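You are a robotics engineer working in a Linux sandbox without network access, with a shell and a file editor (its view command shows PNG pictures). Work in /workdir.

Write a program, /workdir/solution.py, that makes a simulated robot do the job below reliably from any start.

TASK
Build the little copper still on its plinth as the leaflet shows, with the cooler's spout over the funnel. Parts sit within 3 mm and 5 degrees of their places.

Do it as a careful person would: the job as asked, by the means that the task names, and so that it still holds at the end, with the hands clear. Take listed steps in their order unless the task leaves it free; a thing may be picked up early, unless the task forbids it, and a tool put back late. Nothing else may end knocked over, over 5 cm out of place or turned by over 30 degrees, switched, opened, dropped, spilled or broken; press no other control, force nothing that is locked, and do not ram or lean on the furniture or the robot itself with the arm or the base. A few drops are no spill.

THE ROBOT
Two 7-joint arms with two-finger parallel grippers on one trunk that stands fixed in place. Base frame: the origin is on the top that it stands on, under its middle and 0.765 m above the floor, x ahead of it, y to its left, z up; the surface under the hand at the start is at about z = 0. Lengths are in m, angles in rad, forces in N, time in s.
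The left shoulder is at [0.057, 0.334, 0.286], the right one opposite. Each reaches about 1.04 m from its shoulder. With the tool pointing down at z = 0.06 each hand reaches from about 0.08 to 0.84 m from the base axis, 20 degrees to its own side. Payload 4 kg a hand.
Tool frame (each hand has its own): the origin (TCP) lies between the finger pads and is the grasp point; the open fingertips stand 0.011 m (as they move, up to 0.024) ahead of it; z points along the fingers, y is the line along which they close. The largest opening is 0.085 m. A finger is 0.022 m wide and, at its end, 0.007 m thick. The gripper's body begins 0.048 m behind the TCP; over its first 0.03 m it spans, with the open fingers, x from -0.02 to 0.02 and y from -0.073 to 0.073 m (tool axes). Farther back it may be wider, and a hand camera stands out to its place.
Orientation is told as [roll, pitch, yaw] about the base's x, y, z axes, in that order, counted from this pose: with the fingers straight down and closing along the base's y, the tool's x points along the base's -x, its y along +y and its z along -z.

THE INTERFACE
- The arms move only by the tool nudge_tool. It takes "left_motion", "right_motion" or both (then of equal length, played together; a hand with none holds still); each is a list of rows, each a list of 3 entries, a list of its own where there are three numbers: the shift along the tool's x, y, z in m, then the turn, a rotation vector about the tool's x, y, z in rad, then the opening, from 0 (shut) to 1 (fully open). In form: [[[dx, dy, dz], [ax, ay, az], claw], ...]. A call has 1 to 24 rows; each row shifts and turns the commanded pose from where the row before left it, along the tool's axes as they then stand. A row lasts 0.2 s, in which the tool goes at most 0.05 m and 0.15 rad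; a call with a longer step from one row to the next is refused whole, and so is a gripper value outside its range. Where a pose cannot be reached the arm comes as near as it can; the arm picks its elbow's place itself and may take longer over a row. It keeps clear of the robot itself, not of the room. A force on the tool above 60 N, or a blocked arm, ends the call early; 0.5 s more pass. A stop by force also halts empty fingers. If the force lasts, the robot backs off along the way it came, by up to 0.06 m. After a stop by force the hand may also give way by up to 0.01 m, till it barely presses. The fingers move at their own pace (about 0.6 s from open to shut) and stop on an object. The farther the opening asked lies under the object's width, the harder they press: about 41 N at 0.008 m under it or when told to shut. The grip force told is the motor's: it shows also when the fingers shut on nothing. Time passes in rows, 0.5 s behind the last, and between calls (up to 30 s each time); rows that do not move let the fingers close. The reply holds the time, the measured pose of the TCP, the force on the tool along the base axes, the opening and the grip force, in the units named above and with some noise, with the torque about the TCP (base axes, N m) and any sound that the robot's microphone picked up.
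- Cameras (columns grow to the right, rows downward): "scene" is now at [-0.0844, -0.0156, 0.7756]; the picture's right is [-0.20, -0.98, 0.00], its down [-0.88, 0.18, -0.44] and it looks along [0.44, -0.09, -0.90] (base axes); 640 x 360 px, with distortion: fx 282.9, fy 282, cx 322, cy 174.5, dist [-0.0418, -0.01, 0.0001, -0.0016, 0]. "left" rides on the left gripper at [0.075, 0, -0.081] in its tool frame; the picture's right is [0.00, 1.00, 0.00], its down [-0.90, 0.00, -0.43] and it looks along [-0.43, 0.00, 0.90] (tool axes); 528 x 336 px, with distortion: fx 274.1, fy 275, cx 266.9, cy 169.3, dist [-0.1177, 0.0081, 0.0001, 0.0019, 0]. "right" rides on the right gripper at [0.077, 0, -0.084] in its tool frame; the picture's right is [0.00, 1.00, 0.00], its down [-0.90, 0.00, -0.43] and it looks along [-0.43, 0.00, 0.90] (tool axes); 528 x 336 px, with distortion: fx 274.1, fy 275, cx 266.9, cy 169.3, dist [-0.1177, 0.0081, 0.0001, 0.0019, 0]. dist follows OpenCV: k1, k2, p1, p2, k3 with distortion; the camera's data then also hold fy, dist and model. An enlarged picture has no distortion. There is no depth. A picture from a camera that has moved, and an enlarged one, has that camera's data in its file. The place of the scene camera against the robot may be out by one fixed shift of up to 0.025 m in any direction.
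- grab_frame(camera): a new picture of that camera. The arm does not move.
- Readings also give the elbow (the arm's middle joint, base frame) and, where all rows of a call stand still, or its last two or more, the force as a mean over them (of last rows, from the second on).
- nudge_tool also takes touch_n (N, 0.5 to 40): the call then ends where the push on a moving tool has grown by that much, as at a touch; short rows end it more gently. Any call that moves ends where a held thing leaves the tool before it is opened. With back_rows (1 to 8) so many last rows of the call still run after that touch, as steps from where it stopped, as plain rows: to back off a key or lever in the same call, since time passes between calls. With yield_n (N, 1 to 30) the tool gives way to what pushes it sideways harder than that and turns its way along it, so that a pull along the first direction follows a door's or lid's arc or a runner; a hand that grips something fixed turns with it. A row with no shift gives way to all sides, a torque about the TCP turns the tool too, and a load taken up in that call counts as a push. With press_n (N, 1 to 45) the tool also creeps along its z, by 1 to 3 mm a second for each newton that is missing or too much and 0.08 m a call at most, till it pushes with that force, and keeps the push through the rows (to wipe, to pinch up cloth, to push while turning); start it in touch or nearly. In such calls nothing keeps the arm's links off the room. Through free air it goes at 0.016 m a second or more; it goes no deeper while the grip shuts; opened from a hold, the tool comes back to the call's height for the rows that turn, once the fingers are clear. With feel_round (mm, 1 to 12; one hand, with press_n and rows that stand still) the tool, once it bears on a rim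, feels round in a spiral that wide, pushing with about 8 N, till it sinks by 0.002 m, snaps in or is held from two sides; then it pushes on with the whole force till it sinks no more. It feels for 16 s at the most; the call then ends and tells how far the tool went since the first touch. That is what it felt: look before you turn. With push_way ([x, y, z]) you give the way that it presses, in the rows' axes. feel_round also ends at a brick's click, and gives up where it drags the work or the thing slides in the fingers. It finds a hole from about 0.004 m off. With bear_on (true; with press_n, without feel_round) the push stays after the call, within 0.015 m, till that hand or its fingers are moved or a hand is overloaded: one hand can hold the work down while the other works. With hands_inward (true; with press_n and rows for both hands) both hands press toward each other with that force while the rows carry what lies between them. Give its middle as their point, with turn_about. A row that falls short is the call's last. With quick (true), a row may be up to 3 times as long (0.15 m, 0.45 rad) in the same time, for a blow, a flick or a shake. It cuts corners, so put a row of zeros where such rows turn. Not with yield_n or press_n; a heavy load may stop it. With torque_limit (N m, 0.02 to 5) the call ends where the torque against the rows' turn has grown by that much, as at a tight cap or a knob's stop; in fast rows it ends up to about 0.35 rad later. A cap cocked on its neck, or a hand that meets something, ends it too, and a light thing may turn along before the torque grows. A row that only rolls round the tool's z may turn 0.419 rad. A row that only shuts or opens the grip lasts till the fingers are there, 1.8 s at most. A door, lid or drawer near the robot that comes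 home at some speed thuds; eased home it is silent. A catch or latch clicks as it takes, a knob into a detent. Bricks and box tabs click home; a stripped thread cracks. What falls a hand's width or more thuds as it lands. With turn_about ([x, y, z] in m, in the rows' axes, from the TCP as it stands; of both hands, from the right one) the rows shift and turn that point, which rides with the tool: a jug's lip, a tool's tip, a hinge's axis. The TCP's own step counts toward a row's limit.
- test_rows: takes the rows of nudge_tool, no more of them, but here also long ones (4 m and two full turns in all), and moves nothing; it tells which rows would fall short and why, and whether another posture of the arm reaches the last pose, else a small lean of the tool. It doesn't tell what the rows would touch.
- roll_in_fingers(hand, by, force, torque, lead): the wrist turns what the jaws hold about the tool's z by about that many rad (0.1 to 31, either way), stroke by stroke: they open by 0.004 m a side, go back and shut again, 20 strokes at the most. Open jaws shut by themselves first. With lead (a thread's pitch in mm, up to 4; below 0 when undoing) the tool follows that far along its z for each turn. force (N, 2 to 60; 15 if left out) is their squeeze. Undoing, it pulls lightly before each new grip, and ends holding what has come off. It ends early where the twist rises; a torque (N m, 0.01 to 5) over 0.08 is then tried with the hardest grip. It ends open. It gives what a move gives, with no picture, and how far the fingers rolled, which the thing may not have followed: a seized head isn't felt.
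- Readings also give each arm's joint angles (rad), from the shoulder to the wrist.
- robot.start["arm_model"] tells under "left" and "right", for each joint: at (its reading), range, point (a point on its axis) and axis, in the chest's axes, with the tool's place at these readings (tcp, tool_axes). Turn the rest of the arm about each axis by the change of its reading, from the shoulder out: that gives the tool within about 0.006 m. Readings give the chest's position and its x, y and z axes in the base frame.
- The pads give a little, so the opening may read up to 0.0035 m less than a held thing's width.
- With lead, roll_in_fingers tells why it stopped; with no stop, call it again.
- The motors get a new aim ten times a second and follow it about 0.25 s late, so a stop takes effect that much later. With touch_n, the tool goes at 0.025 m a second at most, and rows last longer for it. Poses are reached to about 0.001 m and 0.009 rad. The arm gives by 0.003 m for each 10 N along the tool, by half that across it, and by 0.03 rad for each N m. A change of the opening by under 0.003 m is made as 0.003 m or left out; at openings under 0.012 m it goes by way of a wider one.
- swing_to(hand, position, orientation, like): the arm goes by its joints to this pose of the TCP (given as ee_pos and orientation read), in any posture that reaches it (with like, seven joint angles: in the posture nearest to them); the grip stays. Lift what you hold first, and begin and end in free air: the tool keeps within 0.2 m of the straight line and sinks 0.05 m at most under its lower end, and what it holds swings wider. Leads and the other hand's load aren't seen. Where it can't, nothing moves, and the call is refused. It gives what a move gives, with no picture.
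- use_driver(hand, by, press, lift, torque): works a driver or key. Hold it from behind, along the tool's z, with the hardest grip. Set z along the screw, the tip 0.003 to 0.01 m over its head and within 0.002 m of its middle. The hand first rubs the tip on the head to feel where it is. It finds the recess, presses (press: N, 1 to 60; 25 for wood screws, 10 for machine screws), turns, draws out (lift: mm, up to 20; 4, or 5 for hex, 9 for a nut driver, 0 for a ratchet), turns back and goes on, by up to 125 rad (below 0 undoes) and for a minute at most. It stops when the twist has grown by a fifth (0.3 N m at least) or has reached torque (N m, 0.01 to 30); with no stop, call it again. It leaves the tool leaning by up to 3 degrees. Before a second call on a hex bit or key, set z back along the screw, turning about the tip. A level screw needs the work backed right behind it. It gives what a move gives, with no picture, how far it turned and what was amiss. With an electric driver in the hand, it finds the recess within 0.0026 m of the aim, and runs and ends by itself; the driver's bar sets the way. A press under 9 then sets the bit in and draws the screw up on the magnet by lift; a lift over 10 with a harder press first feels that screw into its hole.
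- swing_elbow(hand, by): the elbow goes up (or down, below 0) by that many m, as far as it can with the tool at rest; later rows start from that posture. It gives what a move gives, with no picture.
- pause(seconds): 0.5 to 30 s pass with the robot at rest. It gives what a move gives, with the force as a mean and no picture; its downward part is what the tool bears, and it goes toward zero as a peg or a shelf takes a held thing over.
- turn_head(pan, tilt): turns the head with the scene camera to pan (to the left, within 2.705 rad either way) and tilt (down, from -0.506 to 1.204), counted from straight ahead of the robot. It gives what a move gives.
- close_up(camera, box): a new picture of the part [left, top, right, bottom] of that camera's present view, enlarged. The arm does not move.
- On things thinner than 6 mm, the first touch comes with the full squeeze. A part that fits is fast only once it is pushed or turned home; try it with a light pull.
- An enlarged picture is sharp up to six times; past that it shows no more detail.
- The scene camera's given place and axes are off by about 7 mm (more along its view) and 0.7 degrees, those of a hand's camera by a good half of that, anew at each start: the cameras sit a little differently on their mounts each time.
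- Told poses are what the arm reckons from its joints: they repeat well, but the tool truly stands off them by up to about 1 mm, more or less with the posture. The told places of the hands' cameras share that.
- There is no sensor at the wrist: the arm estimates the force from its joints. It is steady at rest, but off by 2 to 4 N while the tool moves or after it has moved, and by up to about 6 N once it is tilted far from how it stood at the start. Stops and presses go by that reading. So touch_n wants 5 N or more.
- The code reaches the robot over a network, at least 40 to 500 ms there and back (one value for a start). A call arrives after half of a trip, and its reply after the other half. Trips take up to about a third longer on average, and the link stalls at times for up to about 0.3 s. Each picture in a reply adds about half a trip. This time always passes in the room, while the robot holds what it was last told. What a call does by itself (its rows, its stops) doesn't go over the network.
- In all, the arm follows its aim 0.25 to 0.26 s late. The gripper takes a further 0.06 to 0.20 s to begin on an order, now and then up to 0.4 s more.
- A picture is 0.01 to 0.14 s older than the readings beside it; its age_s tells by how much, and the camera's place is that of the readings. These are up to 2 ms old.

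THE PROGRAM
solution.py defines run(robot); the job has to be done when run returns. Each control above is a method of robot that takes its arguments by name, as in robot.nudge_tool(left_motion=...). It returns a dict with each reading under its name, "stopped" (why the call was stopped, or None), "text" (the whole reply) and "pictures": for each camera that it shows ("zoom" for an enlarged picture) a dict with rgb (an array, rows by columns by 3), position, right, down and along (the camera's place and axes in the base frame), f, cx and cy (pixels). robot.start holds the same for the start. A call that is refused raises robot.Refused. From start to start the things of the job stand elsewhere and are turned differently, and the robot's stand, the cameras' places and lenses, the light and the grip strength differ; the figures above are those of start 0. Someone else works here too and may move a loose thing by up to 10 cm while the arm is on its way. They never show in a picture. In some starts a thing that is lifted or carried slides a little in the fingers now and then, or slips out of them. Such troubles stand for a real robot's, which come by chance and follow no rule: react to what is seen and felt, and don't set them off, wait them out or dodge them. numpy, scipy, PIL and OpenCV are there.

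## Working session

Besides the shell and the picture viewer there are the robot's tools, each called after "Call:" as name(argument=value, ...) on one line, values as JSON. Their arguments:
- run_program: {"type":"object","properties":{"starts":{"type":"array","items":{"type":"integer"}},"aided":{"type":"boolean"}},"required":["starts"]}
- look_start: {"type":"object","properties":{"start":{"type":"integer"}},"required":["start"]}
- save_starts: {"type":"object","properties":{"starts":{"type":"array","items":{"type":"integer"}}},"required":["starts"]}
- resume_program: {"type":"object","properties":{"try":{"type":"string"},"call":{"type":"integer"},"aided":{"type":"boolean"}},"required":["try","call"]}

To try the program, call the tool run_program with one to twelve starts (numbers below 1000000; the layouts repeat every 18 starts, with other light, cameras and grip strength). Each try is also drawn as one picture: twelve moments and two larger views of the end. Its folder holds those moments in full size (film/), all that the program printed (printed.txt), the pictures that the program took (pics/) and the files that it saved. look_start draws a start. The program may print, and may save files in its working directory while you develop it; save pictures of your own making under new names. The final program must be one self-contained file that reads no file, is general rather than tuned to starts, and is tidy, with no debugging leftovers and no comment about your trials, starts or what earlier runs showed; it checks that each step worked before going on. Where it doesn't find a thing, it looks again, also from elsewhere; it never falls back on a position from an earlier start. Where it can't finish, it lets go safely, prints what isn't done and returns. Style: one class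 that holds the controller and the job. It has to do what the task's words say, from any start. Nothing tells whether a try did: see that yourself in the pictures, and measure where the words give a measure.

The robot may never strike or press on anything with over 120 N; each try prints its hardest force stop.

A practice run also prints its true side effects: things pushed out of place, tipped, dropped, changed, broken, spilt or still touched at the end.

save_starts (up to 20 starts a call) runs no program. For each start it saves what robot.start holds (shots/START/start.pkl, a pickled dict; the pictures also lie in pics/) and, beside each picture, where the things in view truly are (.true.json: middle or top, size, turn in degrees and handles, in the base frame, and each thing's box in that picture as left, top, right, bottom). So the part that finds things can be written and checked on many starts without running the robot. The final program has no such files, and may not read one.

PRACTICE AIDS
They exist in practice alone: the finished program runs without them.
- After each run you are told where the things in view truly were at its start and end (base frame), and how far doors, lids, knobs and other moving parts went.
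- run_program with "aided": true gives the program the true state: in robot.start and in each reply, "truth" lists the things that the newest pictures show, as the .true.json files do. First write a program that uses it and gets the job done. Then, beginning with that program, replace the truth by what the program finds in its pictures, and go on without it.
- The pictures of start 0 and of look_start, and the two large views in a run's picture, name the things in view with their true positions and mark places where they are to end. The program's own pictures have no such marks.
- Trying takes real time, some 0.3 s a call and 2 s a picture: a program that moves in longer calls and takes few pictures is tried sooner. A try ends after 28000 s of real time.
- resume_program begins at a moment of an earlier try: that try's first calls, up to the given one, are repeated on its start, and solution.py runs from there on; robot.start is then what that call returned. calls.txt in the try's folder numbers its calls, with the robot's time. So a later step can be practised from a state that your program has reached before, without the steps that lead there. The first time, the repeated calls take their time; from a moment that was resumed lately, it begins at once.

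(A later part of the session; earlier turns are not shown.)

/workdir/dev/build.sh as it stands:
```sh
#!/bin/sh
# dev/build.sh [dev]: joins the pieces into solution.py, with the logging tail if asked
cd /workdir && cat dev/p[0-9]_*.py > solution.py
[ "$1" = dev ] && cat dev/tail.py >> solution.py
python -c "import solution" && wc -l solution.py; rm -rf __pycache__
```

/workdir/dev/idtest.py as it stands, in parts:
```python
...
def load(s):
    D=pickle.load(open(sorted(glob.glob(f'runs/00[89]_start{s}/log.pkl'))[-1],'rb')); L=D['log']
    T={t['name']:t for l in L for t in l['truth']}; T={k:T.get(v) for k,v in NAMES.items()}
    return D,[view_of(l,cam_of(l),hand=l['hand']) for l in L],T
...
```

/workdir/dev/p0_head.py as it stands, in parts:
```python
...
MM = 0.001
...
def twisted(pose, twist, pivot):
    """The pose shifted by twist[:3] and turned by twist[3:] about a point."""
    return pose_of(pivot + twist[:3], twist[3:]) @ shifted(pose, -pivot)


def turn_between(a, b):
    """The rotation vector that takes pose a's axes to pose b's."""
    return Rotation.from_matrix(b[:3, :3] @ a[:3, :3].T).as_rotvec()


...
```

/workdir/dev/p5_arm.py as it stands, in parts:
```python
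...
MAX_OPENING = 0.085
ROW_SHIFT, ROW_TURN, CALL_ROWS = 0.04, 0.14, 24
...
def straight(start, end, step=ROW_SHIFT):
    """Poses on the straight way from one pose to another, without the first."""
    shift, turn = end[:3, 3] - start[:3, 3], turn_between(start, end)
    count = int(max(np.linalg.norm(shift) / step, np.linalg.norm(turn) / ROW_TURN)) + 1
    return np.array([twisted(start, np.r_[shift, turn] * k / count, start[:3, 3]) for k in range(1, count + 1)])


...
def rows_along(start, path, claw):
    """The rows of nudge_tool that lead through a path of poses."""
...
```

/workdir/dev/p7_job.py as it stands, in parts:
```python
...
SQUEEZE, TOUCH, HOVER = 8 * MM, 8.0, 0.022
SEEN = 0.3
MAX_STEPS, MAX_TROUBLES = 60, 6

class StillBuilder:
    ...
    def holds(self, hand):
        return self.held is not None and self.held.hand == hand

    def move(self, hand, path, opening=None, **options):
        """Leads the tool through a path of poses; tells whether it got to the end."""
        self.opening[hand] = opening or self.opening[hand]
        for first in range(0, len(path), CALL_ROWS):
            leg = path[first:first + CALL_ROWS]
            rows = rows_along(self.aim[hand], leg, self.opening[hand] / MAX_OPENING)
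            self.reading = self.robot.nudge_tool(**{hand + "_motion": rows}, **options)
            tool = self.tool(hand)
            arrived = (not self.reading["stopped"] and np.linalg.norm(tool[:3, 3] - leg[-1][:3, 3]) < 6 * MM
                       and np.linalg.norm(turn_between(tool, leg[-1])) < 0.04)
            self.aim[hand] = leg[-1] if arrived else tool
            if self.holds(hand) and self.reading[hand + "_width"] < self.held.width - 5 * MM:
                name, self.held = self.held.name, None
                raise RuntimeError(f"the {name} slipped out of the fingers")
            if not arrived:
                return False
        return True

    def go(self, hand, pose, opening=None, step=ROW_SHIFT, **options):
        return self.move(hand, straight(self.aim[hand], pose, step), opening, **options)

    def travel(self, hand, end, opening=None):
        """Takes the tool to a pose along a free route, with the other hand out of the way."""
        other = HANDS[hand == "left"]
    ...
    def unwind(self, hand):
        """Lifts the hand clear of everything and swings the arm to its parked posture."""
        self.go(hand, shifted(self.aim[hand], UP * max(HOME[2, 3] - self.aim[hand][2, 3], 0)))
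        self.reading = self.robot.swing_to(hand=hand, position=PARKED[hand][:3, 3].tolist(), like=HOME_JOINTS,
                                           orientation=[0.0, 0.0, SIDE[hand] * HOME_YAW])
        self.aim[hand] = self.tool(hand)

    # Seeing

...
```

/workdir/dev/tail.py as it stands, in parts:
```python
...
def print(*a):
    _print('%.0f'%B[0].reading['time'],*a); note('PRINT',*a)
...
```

```bash
cd /workdir && cut -c1-200 runs/011_start0/log.txt | grep -v "look" | head -16; head -8 runs/011_start0/calls.txt | cut -c1-300; grep -n "SHORT" runs/011_start0/log.txt | cut -c1-500
```

```text
   1.1 c1   move l 2  ok z 360.4 err [-0.5  0.3  0.4] [-2. -1. -0.] F [ 0.5 -0.7 -1.5] w 85.3/0 
   6.9 c3   move r 3  ok z 359.9 err [-0.3 -0.1 -0.1] [ 2. -2.  0.] F [ 1.4 -1.  -0.1] w 85.3/0 
  14.3 c5   move l 14  ok z 297.8 err [ 0.23  0.37 -0.3 ] [4.38 0.9  0.2 ] F [ 0.2  0.5 -0.1] w 85.3/0 
  18.7 c7   move l 14  ok z 297.2 err [ 0.5 -0.2 -0.9] [7.   2.   0.21] F [-1.1  0.2 -1.2] w 85.3/0 
  22.9 c9   move l 13  ok z 297.4 err [ 0.55  0.23 -0.7 ] [ 3.08 -1.87  1.67] F [-0.4 -2.9 -1. ] w 85.3/0 
  26.3 c11   move l 9  ok z 296.7 err [ 0.57  0.11 -0.63] [ 4.52  2.04 -0.76] F [ 0.6 -1.2 -0.2] w 85.3/0 
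  30.5 c13   move l 13  ok z 276.3 err [-0.01  0.21 -2.4 ] [0.52 1.93 1.8 ] F [ 0.2 -0.5 -0.2] w 85.3/0 
  39.0 c16   move l 30  ok z 295.9 err [ 0.6  0.7 -2.2] [ 2.   -0.   -3.59] F [-0.6 -0.9  0. ] w 85.3/0 
  43.0 c18   move l 11  ok z 273.8 err [ 0.41  0.85 -2.54] [ 4.55  0.02 -3.55] F [ 1.2 -1.6 -2. ] w 85.3/0 
  49.0 c20   move l 21  ok z 359.1 err [ 0.5  0.6 -0.9] [ 1.    1.73 -1.99] F [-0.8 -1.5  0.5] w 85.3/0 
  52.7 c21   move r 14  ok z 295.0 err [-0.42 -0.14  0.23] [-1.93 -0.52 -0.21] F [ 1.5  1.1 -1.4] w 85.3/0 
  57.1 c23   move r 14  ok z 294.8 err [-0.18 -0.06  0.03] [ 2.   2.  -2.2] F [ 2.  -2.   0.8] w 85.3/0 
  61.2 c25   move r 13  ok z 294.5 err [-0.07  0.01 -0.27] [4.35 4.6  1.33] F [ 1.3 -0.3  0.3] w 85.3/0 
  64.6 c27   move r 9  ok z 293.7 err [-0.29  0.34 -0.22] [ 3.01  2.49 -0.22] F [ 2.7 -0.9  0.7] w 85.3/0 
  68.8 c29   move r 13  ok z 276.1 err [-0.6   0.27  0.72] [ 4.38 -0.9   0.2 ] F [ 1.6 -2.1  0.4] w 85.3/0 
  77.3 c32   move r 30  ok z 293.6 err [-0.86  0.08 -1.17] [ 4.    4.   -0.42] F [2.  0.8 1.1] w 85.3/0 
1 1.1 s nudge_tool
2 5.4 s swing_to
3 6.9 s nudge_tool
4 10.6 s swing_to
5 14.3 s nudge_tool
6 14.8 s close_up
7 18.7 s nudge_tool
8 19.2 s close_up
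69: 200.2 c71   move r 7 touch SHORT stopped in row 7 (right hand): the force on the tool changed by as much as was asked; the commanded pose now lies on the row's line, as far along as the tool got z 56.4 err [-0.4   1.36  5.15] [ 4.97  0.69 -1.94] F [ 2.1  0.9 -0.5] w 39.5/32 [0.595, 0.843, -0.71, 1.712, 0.696, 0.845, -0.826]
```

```bash
cd /workdir && python - <<'E'
p='dev/p7_job.py'; s=open(p).read()
old=s[s.index("    def move(self"):s.index("    def go(self")]
new='''    def move(self, hand, path, opening=None, **options):
        """Leads the tool through a path of poses; tells whether it got to the end.
        Rows count from the robot's own aim, of which the readings are a noisy copy."""
        self.opening[hand] = opening or self.opening[hand]
        for first in range(0, len(path), CALL_ROWS):
            leg = path[first:first + CALL_ROWS]
            rows = rows_along(self.aim[hand], leg, self.opening[hand] / MAX_OPENING)
            self.reading = self.robot.nudge_tool(**{hand + "_motion": rows}, **options)
            tool, aim = self.tool(hand), leg[-1]
            if self.reading["stopped"]:
                aim = min(straight(self.aim[hand], aim, 0.2 * MM), key=lambda pose: np.linalg.norm((pose - tool)[:3, 3]))
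            gap = np.r_[(tool - aim)[:3, 3], turn_between(aim, tool)]
            near = np.linalg.norm(gap[:3]) < 7 * MM and np.linalg.norm(gap[3:]) < 0.04
            share = 1 if not near else 0 if self.reading["stopped"] else FEEDBACK
            self.aim[hand] = twisted(aim, gap * share, aim[:3, 3])
            if self.holds(hand) and self.reading[hand + "_width"] < self.held.width - 5 * MM:
                name, self.held = self.held.name, None
                raise RuntimeError(f"the {name} slipped out of the fingers")
            if self.reading["stopped"] or not near:
                return False
        return True

'''
s=s.replace(old,new)
s=s.replace("SEEN = 0.3\n","FEEDBACK = np.repeat([0.6, 0.3], 3)\nSEEN = 0.3\n")
s=s.replace("self.aim[hand] = self.tool(hand)\n\n    # Seeing","self.aim[hand] = self.tool(hand)\n\n    # Seeing")
open(p,'w').write(s)
E
dev/build.sh dev
```

```text
1605 solution.py
```

Call:
run_program(starts=[0,10], aided=true)

```text
start 0: the program ran to its end; ended at 442 s after 196 calls; force stops 0; side effects: none; picture: runs/012_start0/film.png
truly, at the start (base frame, m): copper still plinth middle [0.284, 0.018, 0.015], turned -90.0 degrees; spirit lamp middle [0.205, 0.21, 0.019], turned -91.0 degrees; wick holder middle [0.178, 0.275, 0.023], turned -150.0 degrees; still stove middle [0.197, 0.354, 0.035], turned -48.0 degrees; still boiler middle [0.428, 0.383, 0.046], turned -51.0 degrees; still seal ring middle [0.298, 0.357, 0.013], turned -91.0 degrees; still column middle [0.296, 0.223, 0.031], turned 93.0 degrees; lavender basket middle [0.369, 0.21, 0.034], turned 48.0 degrees; still head middle [0.353, -0.252, 0.038], turned -97.0 degrees; lavender water flask middle [0.167, -0.247, 0.033],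 turned 78.0 degrees; tiny enamel funnel middle [0.306, -0.161, 0.015], turned 137.0 degrees; cooler pedestal middle [0.194, -0.347, 0.048], turned -91.0 degrees; little cooler tub middle [0.314, -0.354, 0.042], turned -76.0 degrees; cooling coil middle [0.254, -0.258, 0.045], turned 172.0 degrees; swan neck pipe middle [0.414, -0.279, 0.051], turned -91.0 degrees; still thermometer middle [0.46, 0.282, 0.012], turned -93.0 degrees
truly, at the end (base frame, m): copper still plinth middle [0.284, 0.018, 0.015], turned -90.0 degrees; spirit lamp middle [0.305, 0.083, 0.033], turned -105.0 degrees; wick holder middle [0.305, 0.082, 0.049], turned -163.0 degrees; still stove middle [0.305, 0.083, 0.049], turned -108.0 degrees; still boiler middle [0.428, 0.383, 0.046], turned -51.0 degrees; still seal ring middle [0.298, 0.357, 0.013], turned -91.0 degrees; still column middle [0.296, 0.223, 0.031], turned 93.0 degrees; lavender basket middle [0.369, 0.21, 0.034], turned 48.0 degrees; still head middle [0.353, -0.252, 0.038], turned -97.0 degrees; lavender water flask middle [0.248, -0.058, 0.047], turned 94.0 degrees; tiny enamel funnel middle [0.249, -0.058, 0.075], turned 137.0 degrees; cooler pedestal middle [0.306, -0.057, 0.062], turned -30.0 degrees; little cooler tub middle [0.314, -0.354, 0.042], turned -76.0 degrees; cooling coil middle [0.254, -0.258, 0.045], turned 172.0 degrees; swan neck pipe middle [0.414, -0.279, 0.051], turned -91.0 degrees; still thermometer middle [0.46, 0.282, 0.012], turned -93.0 degrees
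hand, path, opening):
           ~~~~~~~~~^^^^^^^^^^^^^^^^^^^^^
  File "solution.py", line 1554, in g
    r=f(self,*a,**k); after(self,r,ctx,*a,**k); return r
  File "solution.py", line 1213, in move
    self.reading = self.robot.nudge_tool(**{hand + "_motion": rows}, **options)
                   ~~~~~~~~~~~~~~~~~~~~~^^^^^^^^^^^^^^^^^^^^^^^^^^^^^^^^^^^^^^^
  File "solution.py", line 1566, in g
    r=f(*a,**k); CALLS[0]+=1; _truth(r); return r
    return self._answer()
           ~~~~~~~~~~~~^^
Refused: row 3 steps farther than a row can; nothing moved

built 6 sim 439 real 489

start 10: the program ran to its end; ended at 360 s after 193 calls; force stops 0; side effects: none; picture: runs/012_start10/film.png
truly, at the start (base frame, m): copper still plinth middle [0.278, 0.018, 0.015], turned -96.0 degrees; spirit lamp middle [0.237, 0.208, 0.019], turned 7.0 degrees; wick holder middle [0.201, 0.281, 0.023], turned -91.0 degrees; still stove middle [0.208, 0.359, 0.035], turned -91.0 degrees; still boiler middle [0.448, 0.33, 0.046], turned 37.0 degrees; still seal ring middle [0.297, 0.357, 0.013], turned -91.0 degrees; still column middle [0.318, 0.211, 0.031], turned -4.0 degrees; lavender basket middle [0.395, 0.215, 0.034], turned -91.0 degrees; still head middle [0.273, -0.191, 0.038], turned -111.0 degrees; lavender water flask middle [0.163, -0.299, 0.033], turned 121.0 degrees; tiny enamel funnel middle [0.344, -0.215, 0.023], turned -9.0 degrees; cooler pedestal middle [0.188, -0.376, 0.048], turned -71.0 degrees; little cooler tub middle [0.314, -0.353, 0.042], turned -76.0 degrees; cooling coil middle [0.271, -0.272, 0.045], turned -91.0 degrees; swan neck pipe middle [0.414, -0.279, 0.051], turned -91.0 degrees; still thermometer middle [0.245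, 0.261, 0.02], turned -147.0 degrees
truly, at the end (base frame, m): copper still plinth middle [0.278, 0.018, 0.015], turned -96.0 degrees; spirit lamp middle [0.306, 0.08, 0.033], turned 2.0 degrees; wick holder middle [0.306, 0.08, 0.049], turned -82.0 degrees; still stove middle [0.307, 0.08, 0.049], turned -127.0 degrees; still boiler middle [0.448, 0.33, 0.046], turned 37.0 degrees; still seal ring middle [0.297, 0.357, 0.013], turned -91.0 degrees; still column middle [0.326, 0.275, 0.031], turned -4.0 degrees; lavender basket middle [0.395, 0.215, 0.034], turned -91.0 degrees; still head middle [0.273, -0.191, 0.038], turned -111.0 degrees; lavender water flask middle [0.235, -0.054, 0.047], turned 115.0 degrees; tiny enamel funnel middle [0.235, -0.054, 0.075], turned 30.0 degrees; cooler pedestal middle [0.293, -0.059, 0.062], turned 13.0 degrees; little cooler tub middle [0.314, -0.353, 0.042], turned -76.0 degrees; cooling coil middle [0.271, -0.272, 0.045], turned -91.0 degrees; swan neck pipe middle [0.414, -0.279, 0.051], turned -91.0 degrees; still thermometer middle [0.245, 0.261, 0.02], turned -147.0 degrees
hand, path, opening):
           ~~~~~~~~~^^^^^^^^^^^^^^^^^^^^^
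  File "solution.py", line 1554, in g
    r=f(self,*a,**k); after(self,r,ctx,*a,**k); return r
  File "solution.py", line 1213, in move
    self.reading = self.robot.nudge_tool(**{hand + "_motion": rows}, **options)
                   ~~~~~~~~~~~~~~~~~~~~~^^^^^^^^^^^^^^^^^^^^^^^^^^^^^^^^^^^^^^^
  File "solution.py", line 1566, in g
    r=f(*a,**k); CALLS[0]+=1; _truth(r); return r
    return self._answer()
           ~~~~~~~~~~~~^^
Refused: row 3 steps farther than a row can; nothing moved

built 6 sim 359 real 427
```

```bash
cd /workdir && grep -E "PLAN|LOWER|held|standing|loose|PRINT|CAL|SHORT" runs/012_start0/log.txt | cut -c1-215 | sed -e 's/stopped in row.*tool got//' ; tail -32 runs/012_start0/log.txt | head -20 | cut -c1-160
```

```text
 123.6 c50 CAL trust 12.1 [283.78  17.56  -0.06] -89.56300908689757 [(array([  1.13,  -1.91, -13.93]), array([ 2.91,  1.77, -5.21])), (array([-0.37,  0.26, -2.03]), array([-2.07,  2.52, -9.28]))]
 123.6 c50 PLAN lamp right cost 1.7 w 40 open 56 lean 0>0 goal [304.29  82.73  21.91] real 187
 170.7 c55  loose lamp sup 0.76 n 277 [ 0.25 -0.12  0.  ] [ 0.  0. -0.] tilt 0.0 truth d [-0.1  -0.55 -0.  ] tilt 0 yaw -91.0
 190.2 c66  held lamp sup 0.82 n 250 [ 0.48 -0.98  0.33] [-0.04  0.18  0.  ] truth d [-0.04 -0.63 -0.43] tilt 0 yaw -106.0
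 190.2 c66  standing plinth sup 0.62 n 764 [ 0.42 -0.18  0.01] [ 0.02 -0.03  0.06] truth d [ 0.2  -0.62 -0.9 ] tilt 0 yaw -90.0
 198.6 c71   move r 7 touch SHORT  z 56.3 err [0.69 1.
 198.6 c71  LOWER lamp above -0.1 lateral [0.69 1.34] F [ 0.   0.8 -0.4] truth d [ 0.47  1.1  -0.12] tilt 0 yaw -106.0
 203.3 c75  standing lamp sup 0.80 n 276 [-0.28 -2.21  0.  ] [-0.03  0.09  0.01] truth d [ 0.2  -1.11 -0.04] tilt 0 yaw -105.0
 203.3 c75 PLAN flask left cost 0.6 w 36 open 52 lean 0>0 goal [247.85 -57.93  21.94] real 250
 223.0 c80  loose flask sup 0.77 n 261 [-0.75  0.38  0.  ] [ 0. -0. -0.] tilt 0.0 truth d [-1.07 -0.85 -0.  ] tilt 0 yaw 78.0
 241.8 c91  held flask sup 0.76 n 210 [0.68 0.08 0.38] [0.23 0.41 0.  ] truth d [-0.35 -0.11 -0.58] tilt 1 yaw 94.0
 241.8 c91  standing plinth sup 0.62 n 906 [-0.58  0.17  0.01] [ 0.    0.01 -0.15] truth d [-0.38 -0.44 -0.89] tilt 0 yaw -90.0
 250.2 c96   move l 7 touch SHORT  z 59.8 err [ 0.58 -0
 250.2 c96  LOWER flask above -0.4 lateral [ 0.58 -0.25] F [ 0.9  0.4 -0.2] truth d [ 0.67 -0.94 -0.48] tilt 0 yaw 94.0
 254.8 c100  standing flask sup 0.82 n 248 [-1.04 -0.32 -0.  ] [0.07 0.03 0.  ] truth d [-0.38 -1.25 -0.05] tilt 0 yaw 94.0
 254.8 c100 PLAN wick right cost 3.8 w 24 open 40 lean 0>0 goal [305.25  81.97  33.96] real 299
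 275.9 c105  loose wick sup 0.71 n 125 [ 0.47 -0.12  0.  ] [-0. -0. -0.] tilt 0.0 truth d [-0.4  -0.93 -0.5 ] tilt 0 yaw -150.0
 295.3 c116  held wick sup 0.78 n 107 [ 1.13 -0.91  0.71] [-0.01 -0.39 -0.  ] truth d [-0.73 -0.61 -0.51] tilt 0 yaw -165.0
 295.3 c116  standing lamp sup 0.77 n 458 [-0.09 -0.11 -0.  ] [-0.04  0.1   0.  ] truth d [ 0.15 -1.14 -0.04] tilt 0 yaw -105.0
 304.6 c121   move r 7 touch SHORT  z 70.2 err [0.12 1
 304.6 c121  LOWER wick above -0.5 lateral [0.12 1.09] F [0.8 0.7 1. ] truth d [ 0.32  1.12 -0.99] tilt 1 yaw -165.0
 309.1 c125  standing wick sup 0.71 n 125 [-0.53 -1.74  0.  ] [-0.04  0.07  0.  ] truth d [-0.22 -0.61 -0.54] tilt 0 yaw -163.0
 309.1 c125 PLAN funnel right cost 0.6 w 32 open 48 lean 15>15 goal [246.65 -58.26  59.95] real 349
 315.1 c127  loose funnel sup 0.89 n 179 [0.11 0.67 0.01] [-0.  0. -0.] tilt 0.0 truth d [-0.29 -0.8  -0.5 ] tilt 0 yaw 137.0
 332.9 c138  held funnel sup 0.73 n 188 [ 0.78 -0.86  0.36] [-0.35 -0.3   0.09] truth d [-0.22 -1.55  0.16] tilt 1 yaw 137.0
 332.9 c138  standing flask sup 0.65 n 493 [0.33 0.26 0.  ] [-0.1   0.17 -0.  ] truth d [-0.02 -1.   -0.04] tilt 0 yaw 94.0
 341.6 c143   move r 7 touch SHORT  z 100.1 err [0.75 
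 341.6 c143  LOWER funnel above -0.4 lateral [0.75 0.46] F [ 1.2 -1.2  0.2] truth d [-1.24  0.52 -0.96] tilt 1 yaw 137.0
 346.1 c147  standing funnel sup 0.84 n 172 [ 0.39 -1.13  0.  ] [-0.2 -0.   0. ] truth d [-0.84 -0.61 -0.54] tilt 0 yaw 137.0
 346.1 c147 PLAN stove left cost 0.9 w 58 open 74 lean 30>30 goal [304.22  82.68  21.96] real 389
 359.6 c151  loose stove sup 0.88 n 371 [ 0.58  0.16 -0.01] [0.01 0.01 0.  ] tilt 0.0 truth d [-0.24 -0.55 -0.51] tilt 0 yaw -48.0
 378.1 c162  held stove sup 0.80 n 348 [ 0.71 -0.05  0.38] [ 0.1   0.17 -0.06] truth d [-1.09 -0.73 -0.47] tilt 0 yaw -108.0
 378.1 c162  standing plinth sup 0.56 n 449 [ 0.48 -0.14  0.  ] [-0.   -0.   -0.02] truth d [ 0.09 -0.58 -0.89] tilt 0 yaw -90.0
 388.1 c167   move l 7 touch SHORT  z 57.0 err [ 0.25 -
 388.1 c167  LOWER stove above -0.5 lateral [ 0.25 -0.03] F [ 1.1 -0.1  2.2] truth d [ 0.01 -0.46 -1.08] tilt 0 yaw -108.0
 392.7 c171  standing stove sup 0.84 n 370 [-1.05 -0.47 -0.01] [-0.03 -0.01 -0.  ] truth d [-1.04 -0.93 -0.55] tilt 0 yaw -108.0
 392.7 c171 PLAN pedestal right cost 1.0 w 52 open 68 lean 30>30 goal [305.52 -57.46  21.96] real 438
 406.2 c175  loose pedestal sup 0.75 n 551 [0.22 0.11 0.  ] [ 0.   -0.01  0.  ] tilt 0.0 truth d [-0.33 -0.79 -0.  ] tilt 0 yaw -91.0
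 426.2 c186  held pedestal sup 0.68 n 518 [ 0.46 -1.45  0.17] [ 0.06  0.18 -0.03] truth d [-0.28 -0.47  0.53] tilt 0 yaw -30.0
 426.2 c186  standing plinth sup 0.57 n 875 [-0.26  0.02  0.01] [-0.03  0.01  0.01] truth d [-0.17 -0.56 -0.88] tilt 0 yaw -90.0
 434.7 c191   move r 7 touch SHORT  z 105.7 err [0.06 
 434.7 c191  LOWER pedestal above -0.3 lateral [0.06 0.68] F [0.9 0.3 1.6] truth d [-0.78  1.43 -0.27] tilt 1 yaw -30.0
 439.4 c195  standing pedestal sup 0.75 n 546 [-0.15 -1.88  0.01] [-0.12 -0.06  0.  ] truth d [-0.93 -1.45  0.01] tilt 0 yaw -30.0
 439.4 c195 PLAN boiler left cost 0.0 w 46 open 62 lean 0>0 goal [304.01  82.1   67.96] real 488
    r=f(*a,**k); CALLS[0]+=1; _truth(r); return r
    ~~~~~~~~~~~~^^^^^^
  File "solution.py", line 1508, in advance
    if self.sight(plan):
       ~~~~~~~~~~^^^^^^
  File "solution.py", line 1554, in g
    r=f(self,*a,**k); after(self,r,ctx,*a,**k); return r
  File "solution.py", line 1375, in sight
    self.travel(hand, before @ plan.grip @ DRAWN_BACK, plan.opening)
    ~~~~~~~~~~~^^^^^^^^^^^^^^^^^^^^^^^^^^^^^^^^^^^^^^^^^^^^^^^^^^^^^
  File "solution.py", line 1235, in travel
    self.park(other)
    ~~~~~~~~~^^^^^^^
  File "solution.py", line 1248, in park
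    self.travel(hand, PARKED[hand])
    ~~~~~~~~~~~^^^^^^^^^^^^^^^^^^^^
  File "solution.py", line 1243, in travel
    if not self.move(hand, path, opening):
           ~~~~~~~~~^^^^^^^^^^^^^^^^^^^^^
  File "solution.py", line 1554, in g
    r=f(self,*a,**k); after(self,r,ctx,*a,**k); return r
```

```bash
cd /workdir && grep -E "PLAN|LOWER|held|standing|loose|PRINT|CAL" runs/012_start10/log.txt | cut -c1-215 | sed -e 's/stopped in row.*tool got//'
```

```text
 104.0 c50 CAL trust 11.6 [279.14  17.66  -0.04] -95.77361192274736 [(array([ 0.89,  1.35, -4.55]), array([-4.97,  1.76,  4.87])), (array([ 0.95, -1.33, -0.68]), array([ 3.26,  3.07, -1.22]))]
 104.0 c50 PLAN lamp right cost 1.7 w 40 open 56 lean 0>0 goal [306.57  80.23  21.93] real 180
 149.1 c55  loose lamp sup 0.68 n 277 [-0.83 -0.29  0.  ] [ 0.   -0.   -0.01] tilt 0.0 truth d [-0.66 -0.32 -0.  ] tilt 0 yaw 7.0
 163.7 c66  held lamp sup 0.75 n 249 [ 0.84 -1.22  0.54] [-0.08 -0.23 -0.  ] truth d [-0.98 -0.58 -1.09] tilt 0 yaw 1.0
 163.7 c66  standing plinth sup 0.53 n 752 [-0.76 -0.23  0.01] [ 0.01 -0.02  0.03] truth d [ 0.38 -0.57 -0.89] tilt 0 yaw -96.0
 169.6 c71  LOWER lamp above -0.8 lateral [0.37 0.76] F [0.9 0.2 0.9] truth d [-0.82  0.72 -0.85] tilt 0 yaw 1.0
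 173.8 c75  standing lamp sup 0.72 n 275 [ 0.14 -1.07  0.  ] [ 0.23 -0.05  0.  ] truth d [-0.68 -0.34 -0.03] tilt 0 yaw 1.0
 173.8 c75 PLAN flask left cost 1.3 w 36 open 52 lean 15>15 goal [234.06 -53.49  21.96] real 237
 192.7 c80  loose flask sup 0.67 n 251 [ 0.02 -0.13  0.  ] [ 0. -0. -0.] tilt 0.0 truth d [ 0.06 -0.42  0.  ] tilt 0 yaw 121.0
 207.3 c91  held flask sup 0.65 n 210 [0.49 0.2  0.14] [ 0.06  0.27 -0.02] truth d [-0.09 -0.89 -0.41] tilt 0 yaw 115.0
 207.3 c91  standing plinth sup 0.52 n 913 [1.1  0.04 0.01] [-0.05  0.   -0.02] truth d [ 1.48 -0.52 -0.88] tilt 0 yaw -96.0
 213.2 c96  LOWER flask above -0.4 lateral [ 0.41 -0.4 ] F [0.5 0.3 0.1] truth d [ 0.56 -0.83 -0.34] tilt 0 yaw 115.0
 216.9 c100  standing flask sup 0.69 n 230 [-0.    0.17  0.  ] [ 0.01 -0.03  0.  ] truth d [ 0.56 -0.66  0.03] tilt 0 yaw 115.0
 216.9 c100 PLAN wick right cost 4.0 w 24 open 40 lean 0>0 goal [306.35  79.68  33.97] real 282
 234.7 c105  loose wick sup 0.79 n 124 [-0.53 -0.36  0.  ] [0. 0. 0.] tilt 0.0 truth d [-0.47  0.   -0.5 ] tilt 0 yaw -91.0
 249.1 c116  held wick sup 0.63 n 110 [ 0.1  -1.13  0.09] [-0.1 -0.2 -0. ] truth d [-0.33  0.3  -0.53] tilt 0 yaw -82.0
 249.1 c116  standing lamp sup 0.68 n 498 [ 0.24  0.37 -0.  ] [0.06 0.14 0.  ] truth d [-0.41  0.05 -0.03] tilt 0 yaw 1.0
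 255.4 c121  LOWER wick above 0.1 lateral [0.45 0.48] F [-0.6  0.   2.1] truth d [ 1.12  0.46 -0.48] tilt 0 yaw -82.0
 258.9 c125  standing wick sup 0.74 n 124 [-1.42 -0.85  0.  ] [0.04 0.04 0.  ] truth d [-0.3  -0.39 -0.53] tilt 0 yaw -82.0
 258.9 c125 PLAN funnel right cost 0.5 w 32 open 48 lean 0>0 goal [235.58 -53.68  60.02] real 322
 263.5 c127  loose funnel sup 0.88 n 171 [-0.32 -0.19  0.  ] [ 0.  0. -0.] tilt 0.0 truth d [-0.49 -0.28 -0.5 ] tilt 0 yaw -9.0
 277.1 c138  held funnel sup 0.68 n 150 [ 0.69 -1.1   0.3 ] [-0.19 -0.57 -0.  ] truth d [-1.51 -1.02 -0.7 ] tilt 1 yaw 30.0
 277.1 c138  standing flask sup 0.69 n 516 [-1.38 -0.26  0.  ] [-0.26 -0.11 -0.  ] truth d [-0.8  -0.94  0.03] tilt 0 yaw 115.0
 283.2 c143  LOWER funnel above -0.5 lateral [0.84 0.87] F [-0.1 -0.6  3.7] truth d [-1.02  1.02 -0.99] tilt 0 yaw 30.0
 286.7 c147  standing funnel sup 0.80 n 170 [-0.16 -1.19  0.  ] [-0.11  0.06 -0.  ] truth d [-0.18 -0.16 -0.47] tilt 0 yaw 30.0
 286.7 c147 PLAN stove left cost 0.9 w 58 open 74 lean 30>30 goal [306.89  80.05  21.92] real 353
 297.8 c150  loose stove sup 0.67 n 372 [-0.22  0.01 -0.02] [ 0.    0.01 -0.  ] tilt 0.0 truth d [ 0.59  0.14 -0.52] tilt 0 yaw -91.0
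 313.0 c161  held stove sup 0.70 n 351 [0.03 0.16 0.05] [ 0.02 -0.04 -0.01] truth d [0.07 0.32 0.02] tilt 0 yaw -127.0
 313.0 c161  standing plinth sup 0.47 n 452 [-0.46  0.18  0.  ] [ 0.01 -0.01  0.02] truth d [ 1.02 -0.34 -0.88] tilt 0 yaw -96.0
 320.6 c166  LOWER stove above -0.0 lateral [ 0.48 -0.15] F [-0.4  1.3 -0.5] truth d [-0.09  0.1  -0.59] tilt 0 yaw -127.0
 324.1 c170  standing stove sup 0.75 n 372 [-0.15 -0.06 -0.01] [-0.16 -0.08 -0.  ] truth d [-0.24  0.04 -0.58] tilt 0 yaw -127.0
 324.1 c170 PLAN pedestal right cost 1.0 w 52 open 68 lean 30>30 goal [292.42 -59.05  22.04] real 391
 335.6 c174  loose pedestal sup 0.65 n 552 [-0.2  -0.28 -0.  ] [-0.03 -0.01 -0.  ] tilt 0.0 truth d [ 0.02 -0.43 -0.01] tilt 0 yaw -71.0
 349.5 c183  held pedestal sup 0.61 n 517 [-0.03 -1.27  0.04] [ 0.07  0.49 -0.04] truth d [-0.16  0.07 -0.19] tilt 0 yaw 13.0
 349.5 c183  standing plinth sup 0.57 n 349 [-0.34 -0.16 -0.  ] [ 0.   -0.01  0.01] truth d [ 0.69 -0.49 -0.88] tilt 0 yaw -96.0
 355.5 c188  LOWER pedestal above -0.3 lateral [0.44 1.  ] F [-2.6 -0.2  1.1] truth d [-0.43  0.83 -0.29] tilt 0 yaw 13.0
 359.0 c192  standing pedestal sup 0.70 n 526 [-0.27 -1.09 -0.01] [-0.12 -0.24 -0.  ] truth d [-0.7  -0.27  0.04] tilt 0 yaw 13.0
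 359.0 c192 PLAN boiler left cost 0.0 w 46 open 62 lean 0>0 goal [306.82  79.96  67.93] real 427
    r=f(*a,**k); CALLS[0]+=1; _truth(r); return r
```

```bash
cd /workdir && python - <<'E'
import pickle,numpy as np
for run in ('012_start10','012_start0'):
    L=pickle.load(open(f'runs/{run}/log.pkl','rb'))
    last={}
    for i,p in enumerate(L['pics']):
        for k,t in p['truth'].items():
            c=np.array(t['centre'])
            if k in last and np.linalg.norm(c-last[k][0])>0.004 and not (p['held'] and p['held']['name']==k) and k not in p['built'] and k not in ('lamp','flask','wick','funnel','stove','pedestal'):
                print(run,i,p['time'],k,last[k],c)
            last[k]=(c,p['time'])
print(L['pics'][30]['truth']['tub'])
E
grep -E "move" runs/012_start10/log.txt | sed -n '22,50p' | cut -c1-150
```

```text
012_start10 20 149.1 column (array([0.318, 0.211, 0.031]), 104.0) [0.326 0.275 0.031]
{'name': 'little cooler tub', 'centre': [0.314, -0.354, 0.042], 'size': [0.058, 0.09, 0.067], 'yaw': -76.0, 'tilt': 0, 'foot_top_z': [0.008, 0.075]}
  96.8 c45   move l 25  ok z 168.8 err [ 0.   -0.2   0.42] [ 2.17  1.82 -1.33] F [ 0.3  0.8 -0.6] w 85.3/0 
 100.7 c47   move l 16  ok z 195.4 err [ 0.21  0.19 -0.36] [ 1.29 -3.06 -4.16] F [ 0.   0.8 -0.1] w 85.3/0 
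 104.0 c49   move l 13  ok z 156.3 err [-0.03  0.46  0.73] [-2.53 -5.12  4.94] F [ 0.8  0.9 -1.9] w 85.3/0 
 140.2 c52   move l 25  ok z 359.6 err [ 0.4  0.1 -0.4] [ 0.73 -2.73 -1.99] F [-0.5  0.  -1.3] w 85.3/0 
 149.1 c54   move r 33  ok z 112.4 err [-1.68 -0.47  0.91] [0.01 4.21 1.53] F [ 0. -2.  1.] w 56.1/0 
 150.8 c56   move r 1  ok z 101.9 err [-0.44  0.12  0.41] [-0.01  4.22  3.66] F [ 0.2 -0.9 -1.5] w 56.1/0 
 153.3 c57   move r 2 touch ok z 53.4 err [-0.14  0.02 -0.09] [-0.01  4.22  3.66] F [ 0.  -0.5 -0.9] w 56.1/0 
 154.7 c58   move r 4 touch ok z 41.4 err [-1.34 -0.28 -0.09] [-2.12 -3.56  1.66] F [ 0.7 -0.9 -0.5] w 56.1/0 
 156.3 c59   move r 2  ok z 42.0 err [0.46 0.42 0.51] [-2.12 -3.56  1.66] F [ 0.1 -0.1 -0.1] w 39.7/32 
 157.6 c60   move r 4  ok z 57.3 err [ 0.06 -0.48 -0.19] [-2.12 -3.56  1.66] F [ 0.9 -1.6 -1.1] w 39.7/32 
 158.8 c61   move r 3  ok z 102.2 err [-0.14  0.22  0.71] [ 3.54  3.51 -4.34] F [ 0.  -2.1  0.6] w 39.7/32 
 161.3 c62   move r 10  ok z 83.7 err [ 0.13  0.07 -0.72] [-1.26  1.55 -1.04] F [-1.  -0.2  0.3] w 39.7/32 
 162.3 c63   move r 2  ok z 85.2 err [-0.3  -0.1   0.26] [ 2.47  3.32 -0.72] F [ 0.2 -0.7 -0.8] w 39.7/32 
 163.7 c65   move r 3  ok z 84.5 err [ 0.14  0.28 -0.44] [-0.43 -4.2  -0.73] F [-0.5 -1.5 -1.4] w 39.7/32 
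 164.8 c67   move r 1  ok z 76.1 err [-0.53  0.36  0.59] [-2.53 -0.7  -0.51] F [-0.5 -2.  -1.4] w 39.7/32 
 165.7 c68   move r 2 touch ok z 66.5 err [-0.03  0.06 -0.01] [-2.53 -0.7  -0.51] F [-0.3 -0.2 -1.1] w 39.7/32 
 166.9 c69   move r 3 touch ok z 60.3 err [ 0.07  0.16 -0.21] [ 5.77 -2.97  0.53] F [ 0.6  0.  -0.8] w 39.7/32 
 167.6 c70   move r 1 touch ok z 60.3 err [ 0.27  0.06 -0.21] [ 4.22 -4.23  0.51] F [ 0.6 -0.5 -0.8] w 39.7/32 
 169.6 c71   move r 7 touch SHORT stopped in row 7 (right hand): the force on the tool changed by as much as was asked; the commanded pose now lies on
 170.8 c72   move r 2  ok z 55.8 err [-0.12 -0.16  0.16] [-2.56 -0.82 -0.59] F [ 0.1 -0.2 -0.1] w 48.7/0 
 172.7 c73   move r 3  ok z 74.6 err [ 0.48 -0.24 -1.14] [-1.79 -0.57 -0.41] F [-1.  -0.6  0.5] w 48.7/0 
 173.8 c74   move r 3  ok z 126.7 err [0.61 0.01 0.96] [ 1.03 -0.86 -0.4 ] F [-1.7  0.9 -1.2] w 48.7/0 
 183.7 c77   move r 29  ok z 360.2 err [0.9 0.2 0.2] [ 6.06  3.5  -0.01] F [0.2 0.6 1.2] w 48.7/0 
 192.7 c79   move l 35  ok z 117.1 err [-1.61  0.03  1.02] [-3.37 -1.44 -0.84] F [ 0.   0.6 -1.4] w 52.4/0 
 193.7 c81   move l 1  ok z 107.1 err [-0.53  0.8   0.67] [-3.39 -1.4  -0.84] F [ 0.3 -0.3 -1.4] w 52.4/0 
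 196.2 c82   move l 2 touch ok z 59.0 err [-0.42  0.06 -1.06] [-1.17 -1.57 -1.1 ] F [0.5 0.5 0.3] w 52.4/0 
 197.5 c83   move l 4 touch ok z 49.2 err [0.13 0.15 0.73] [-1.17 -1.57 -1.1 ] F [ 0.3  0.  -0.2] w 52.4/0 
 199.4 c84   move l 2  ok z 49.0 err [0.13 0.05 0.53] [-1.17 -1.57 -1.1 ] F [ 0.4 -0.7  0.2] w 35.7/32 
 200.8 c85   move l 4  ok z 64.7 err [0.23 0.05 0.23] [-1.17 -1.57 -1.1 ] F [ 0.2 -0.1 -1.9] w 35.7/32 
```

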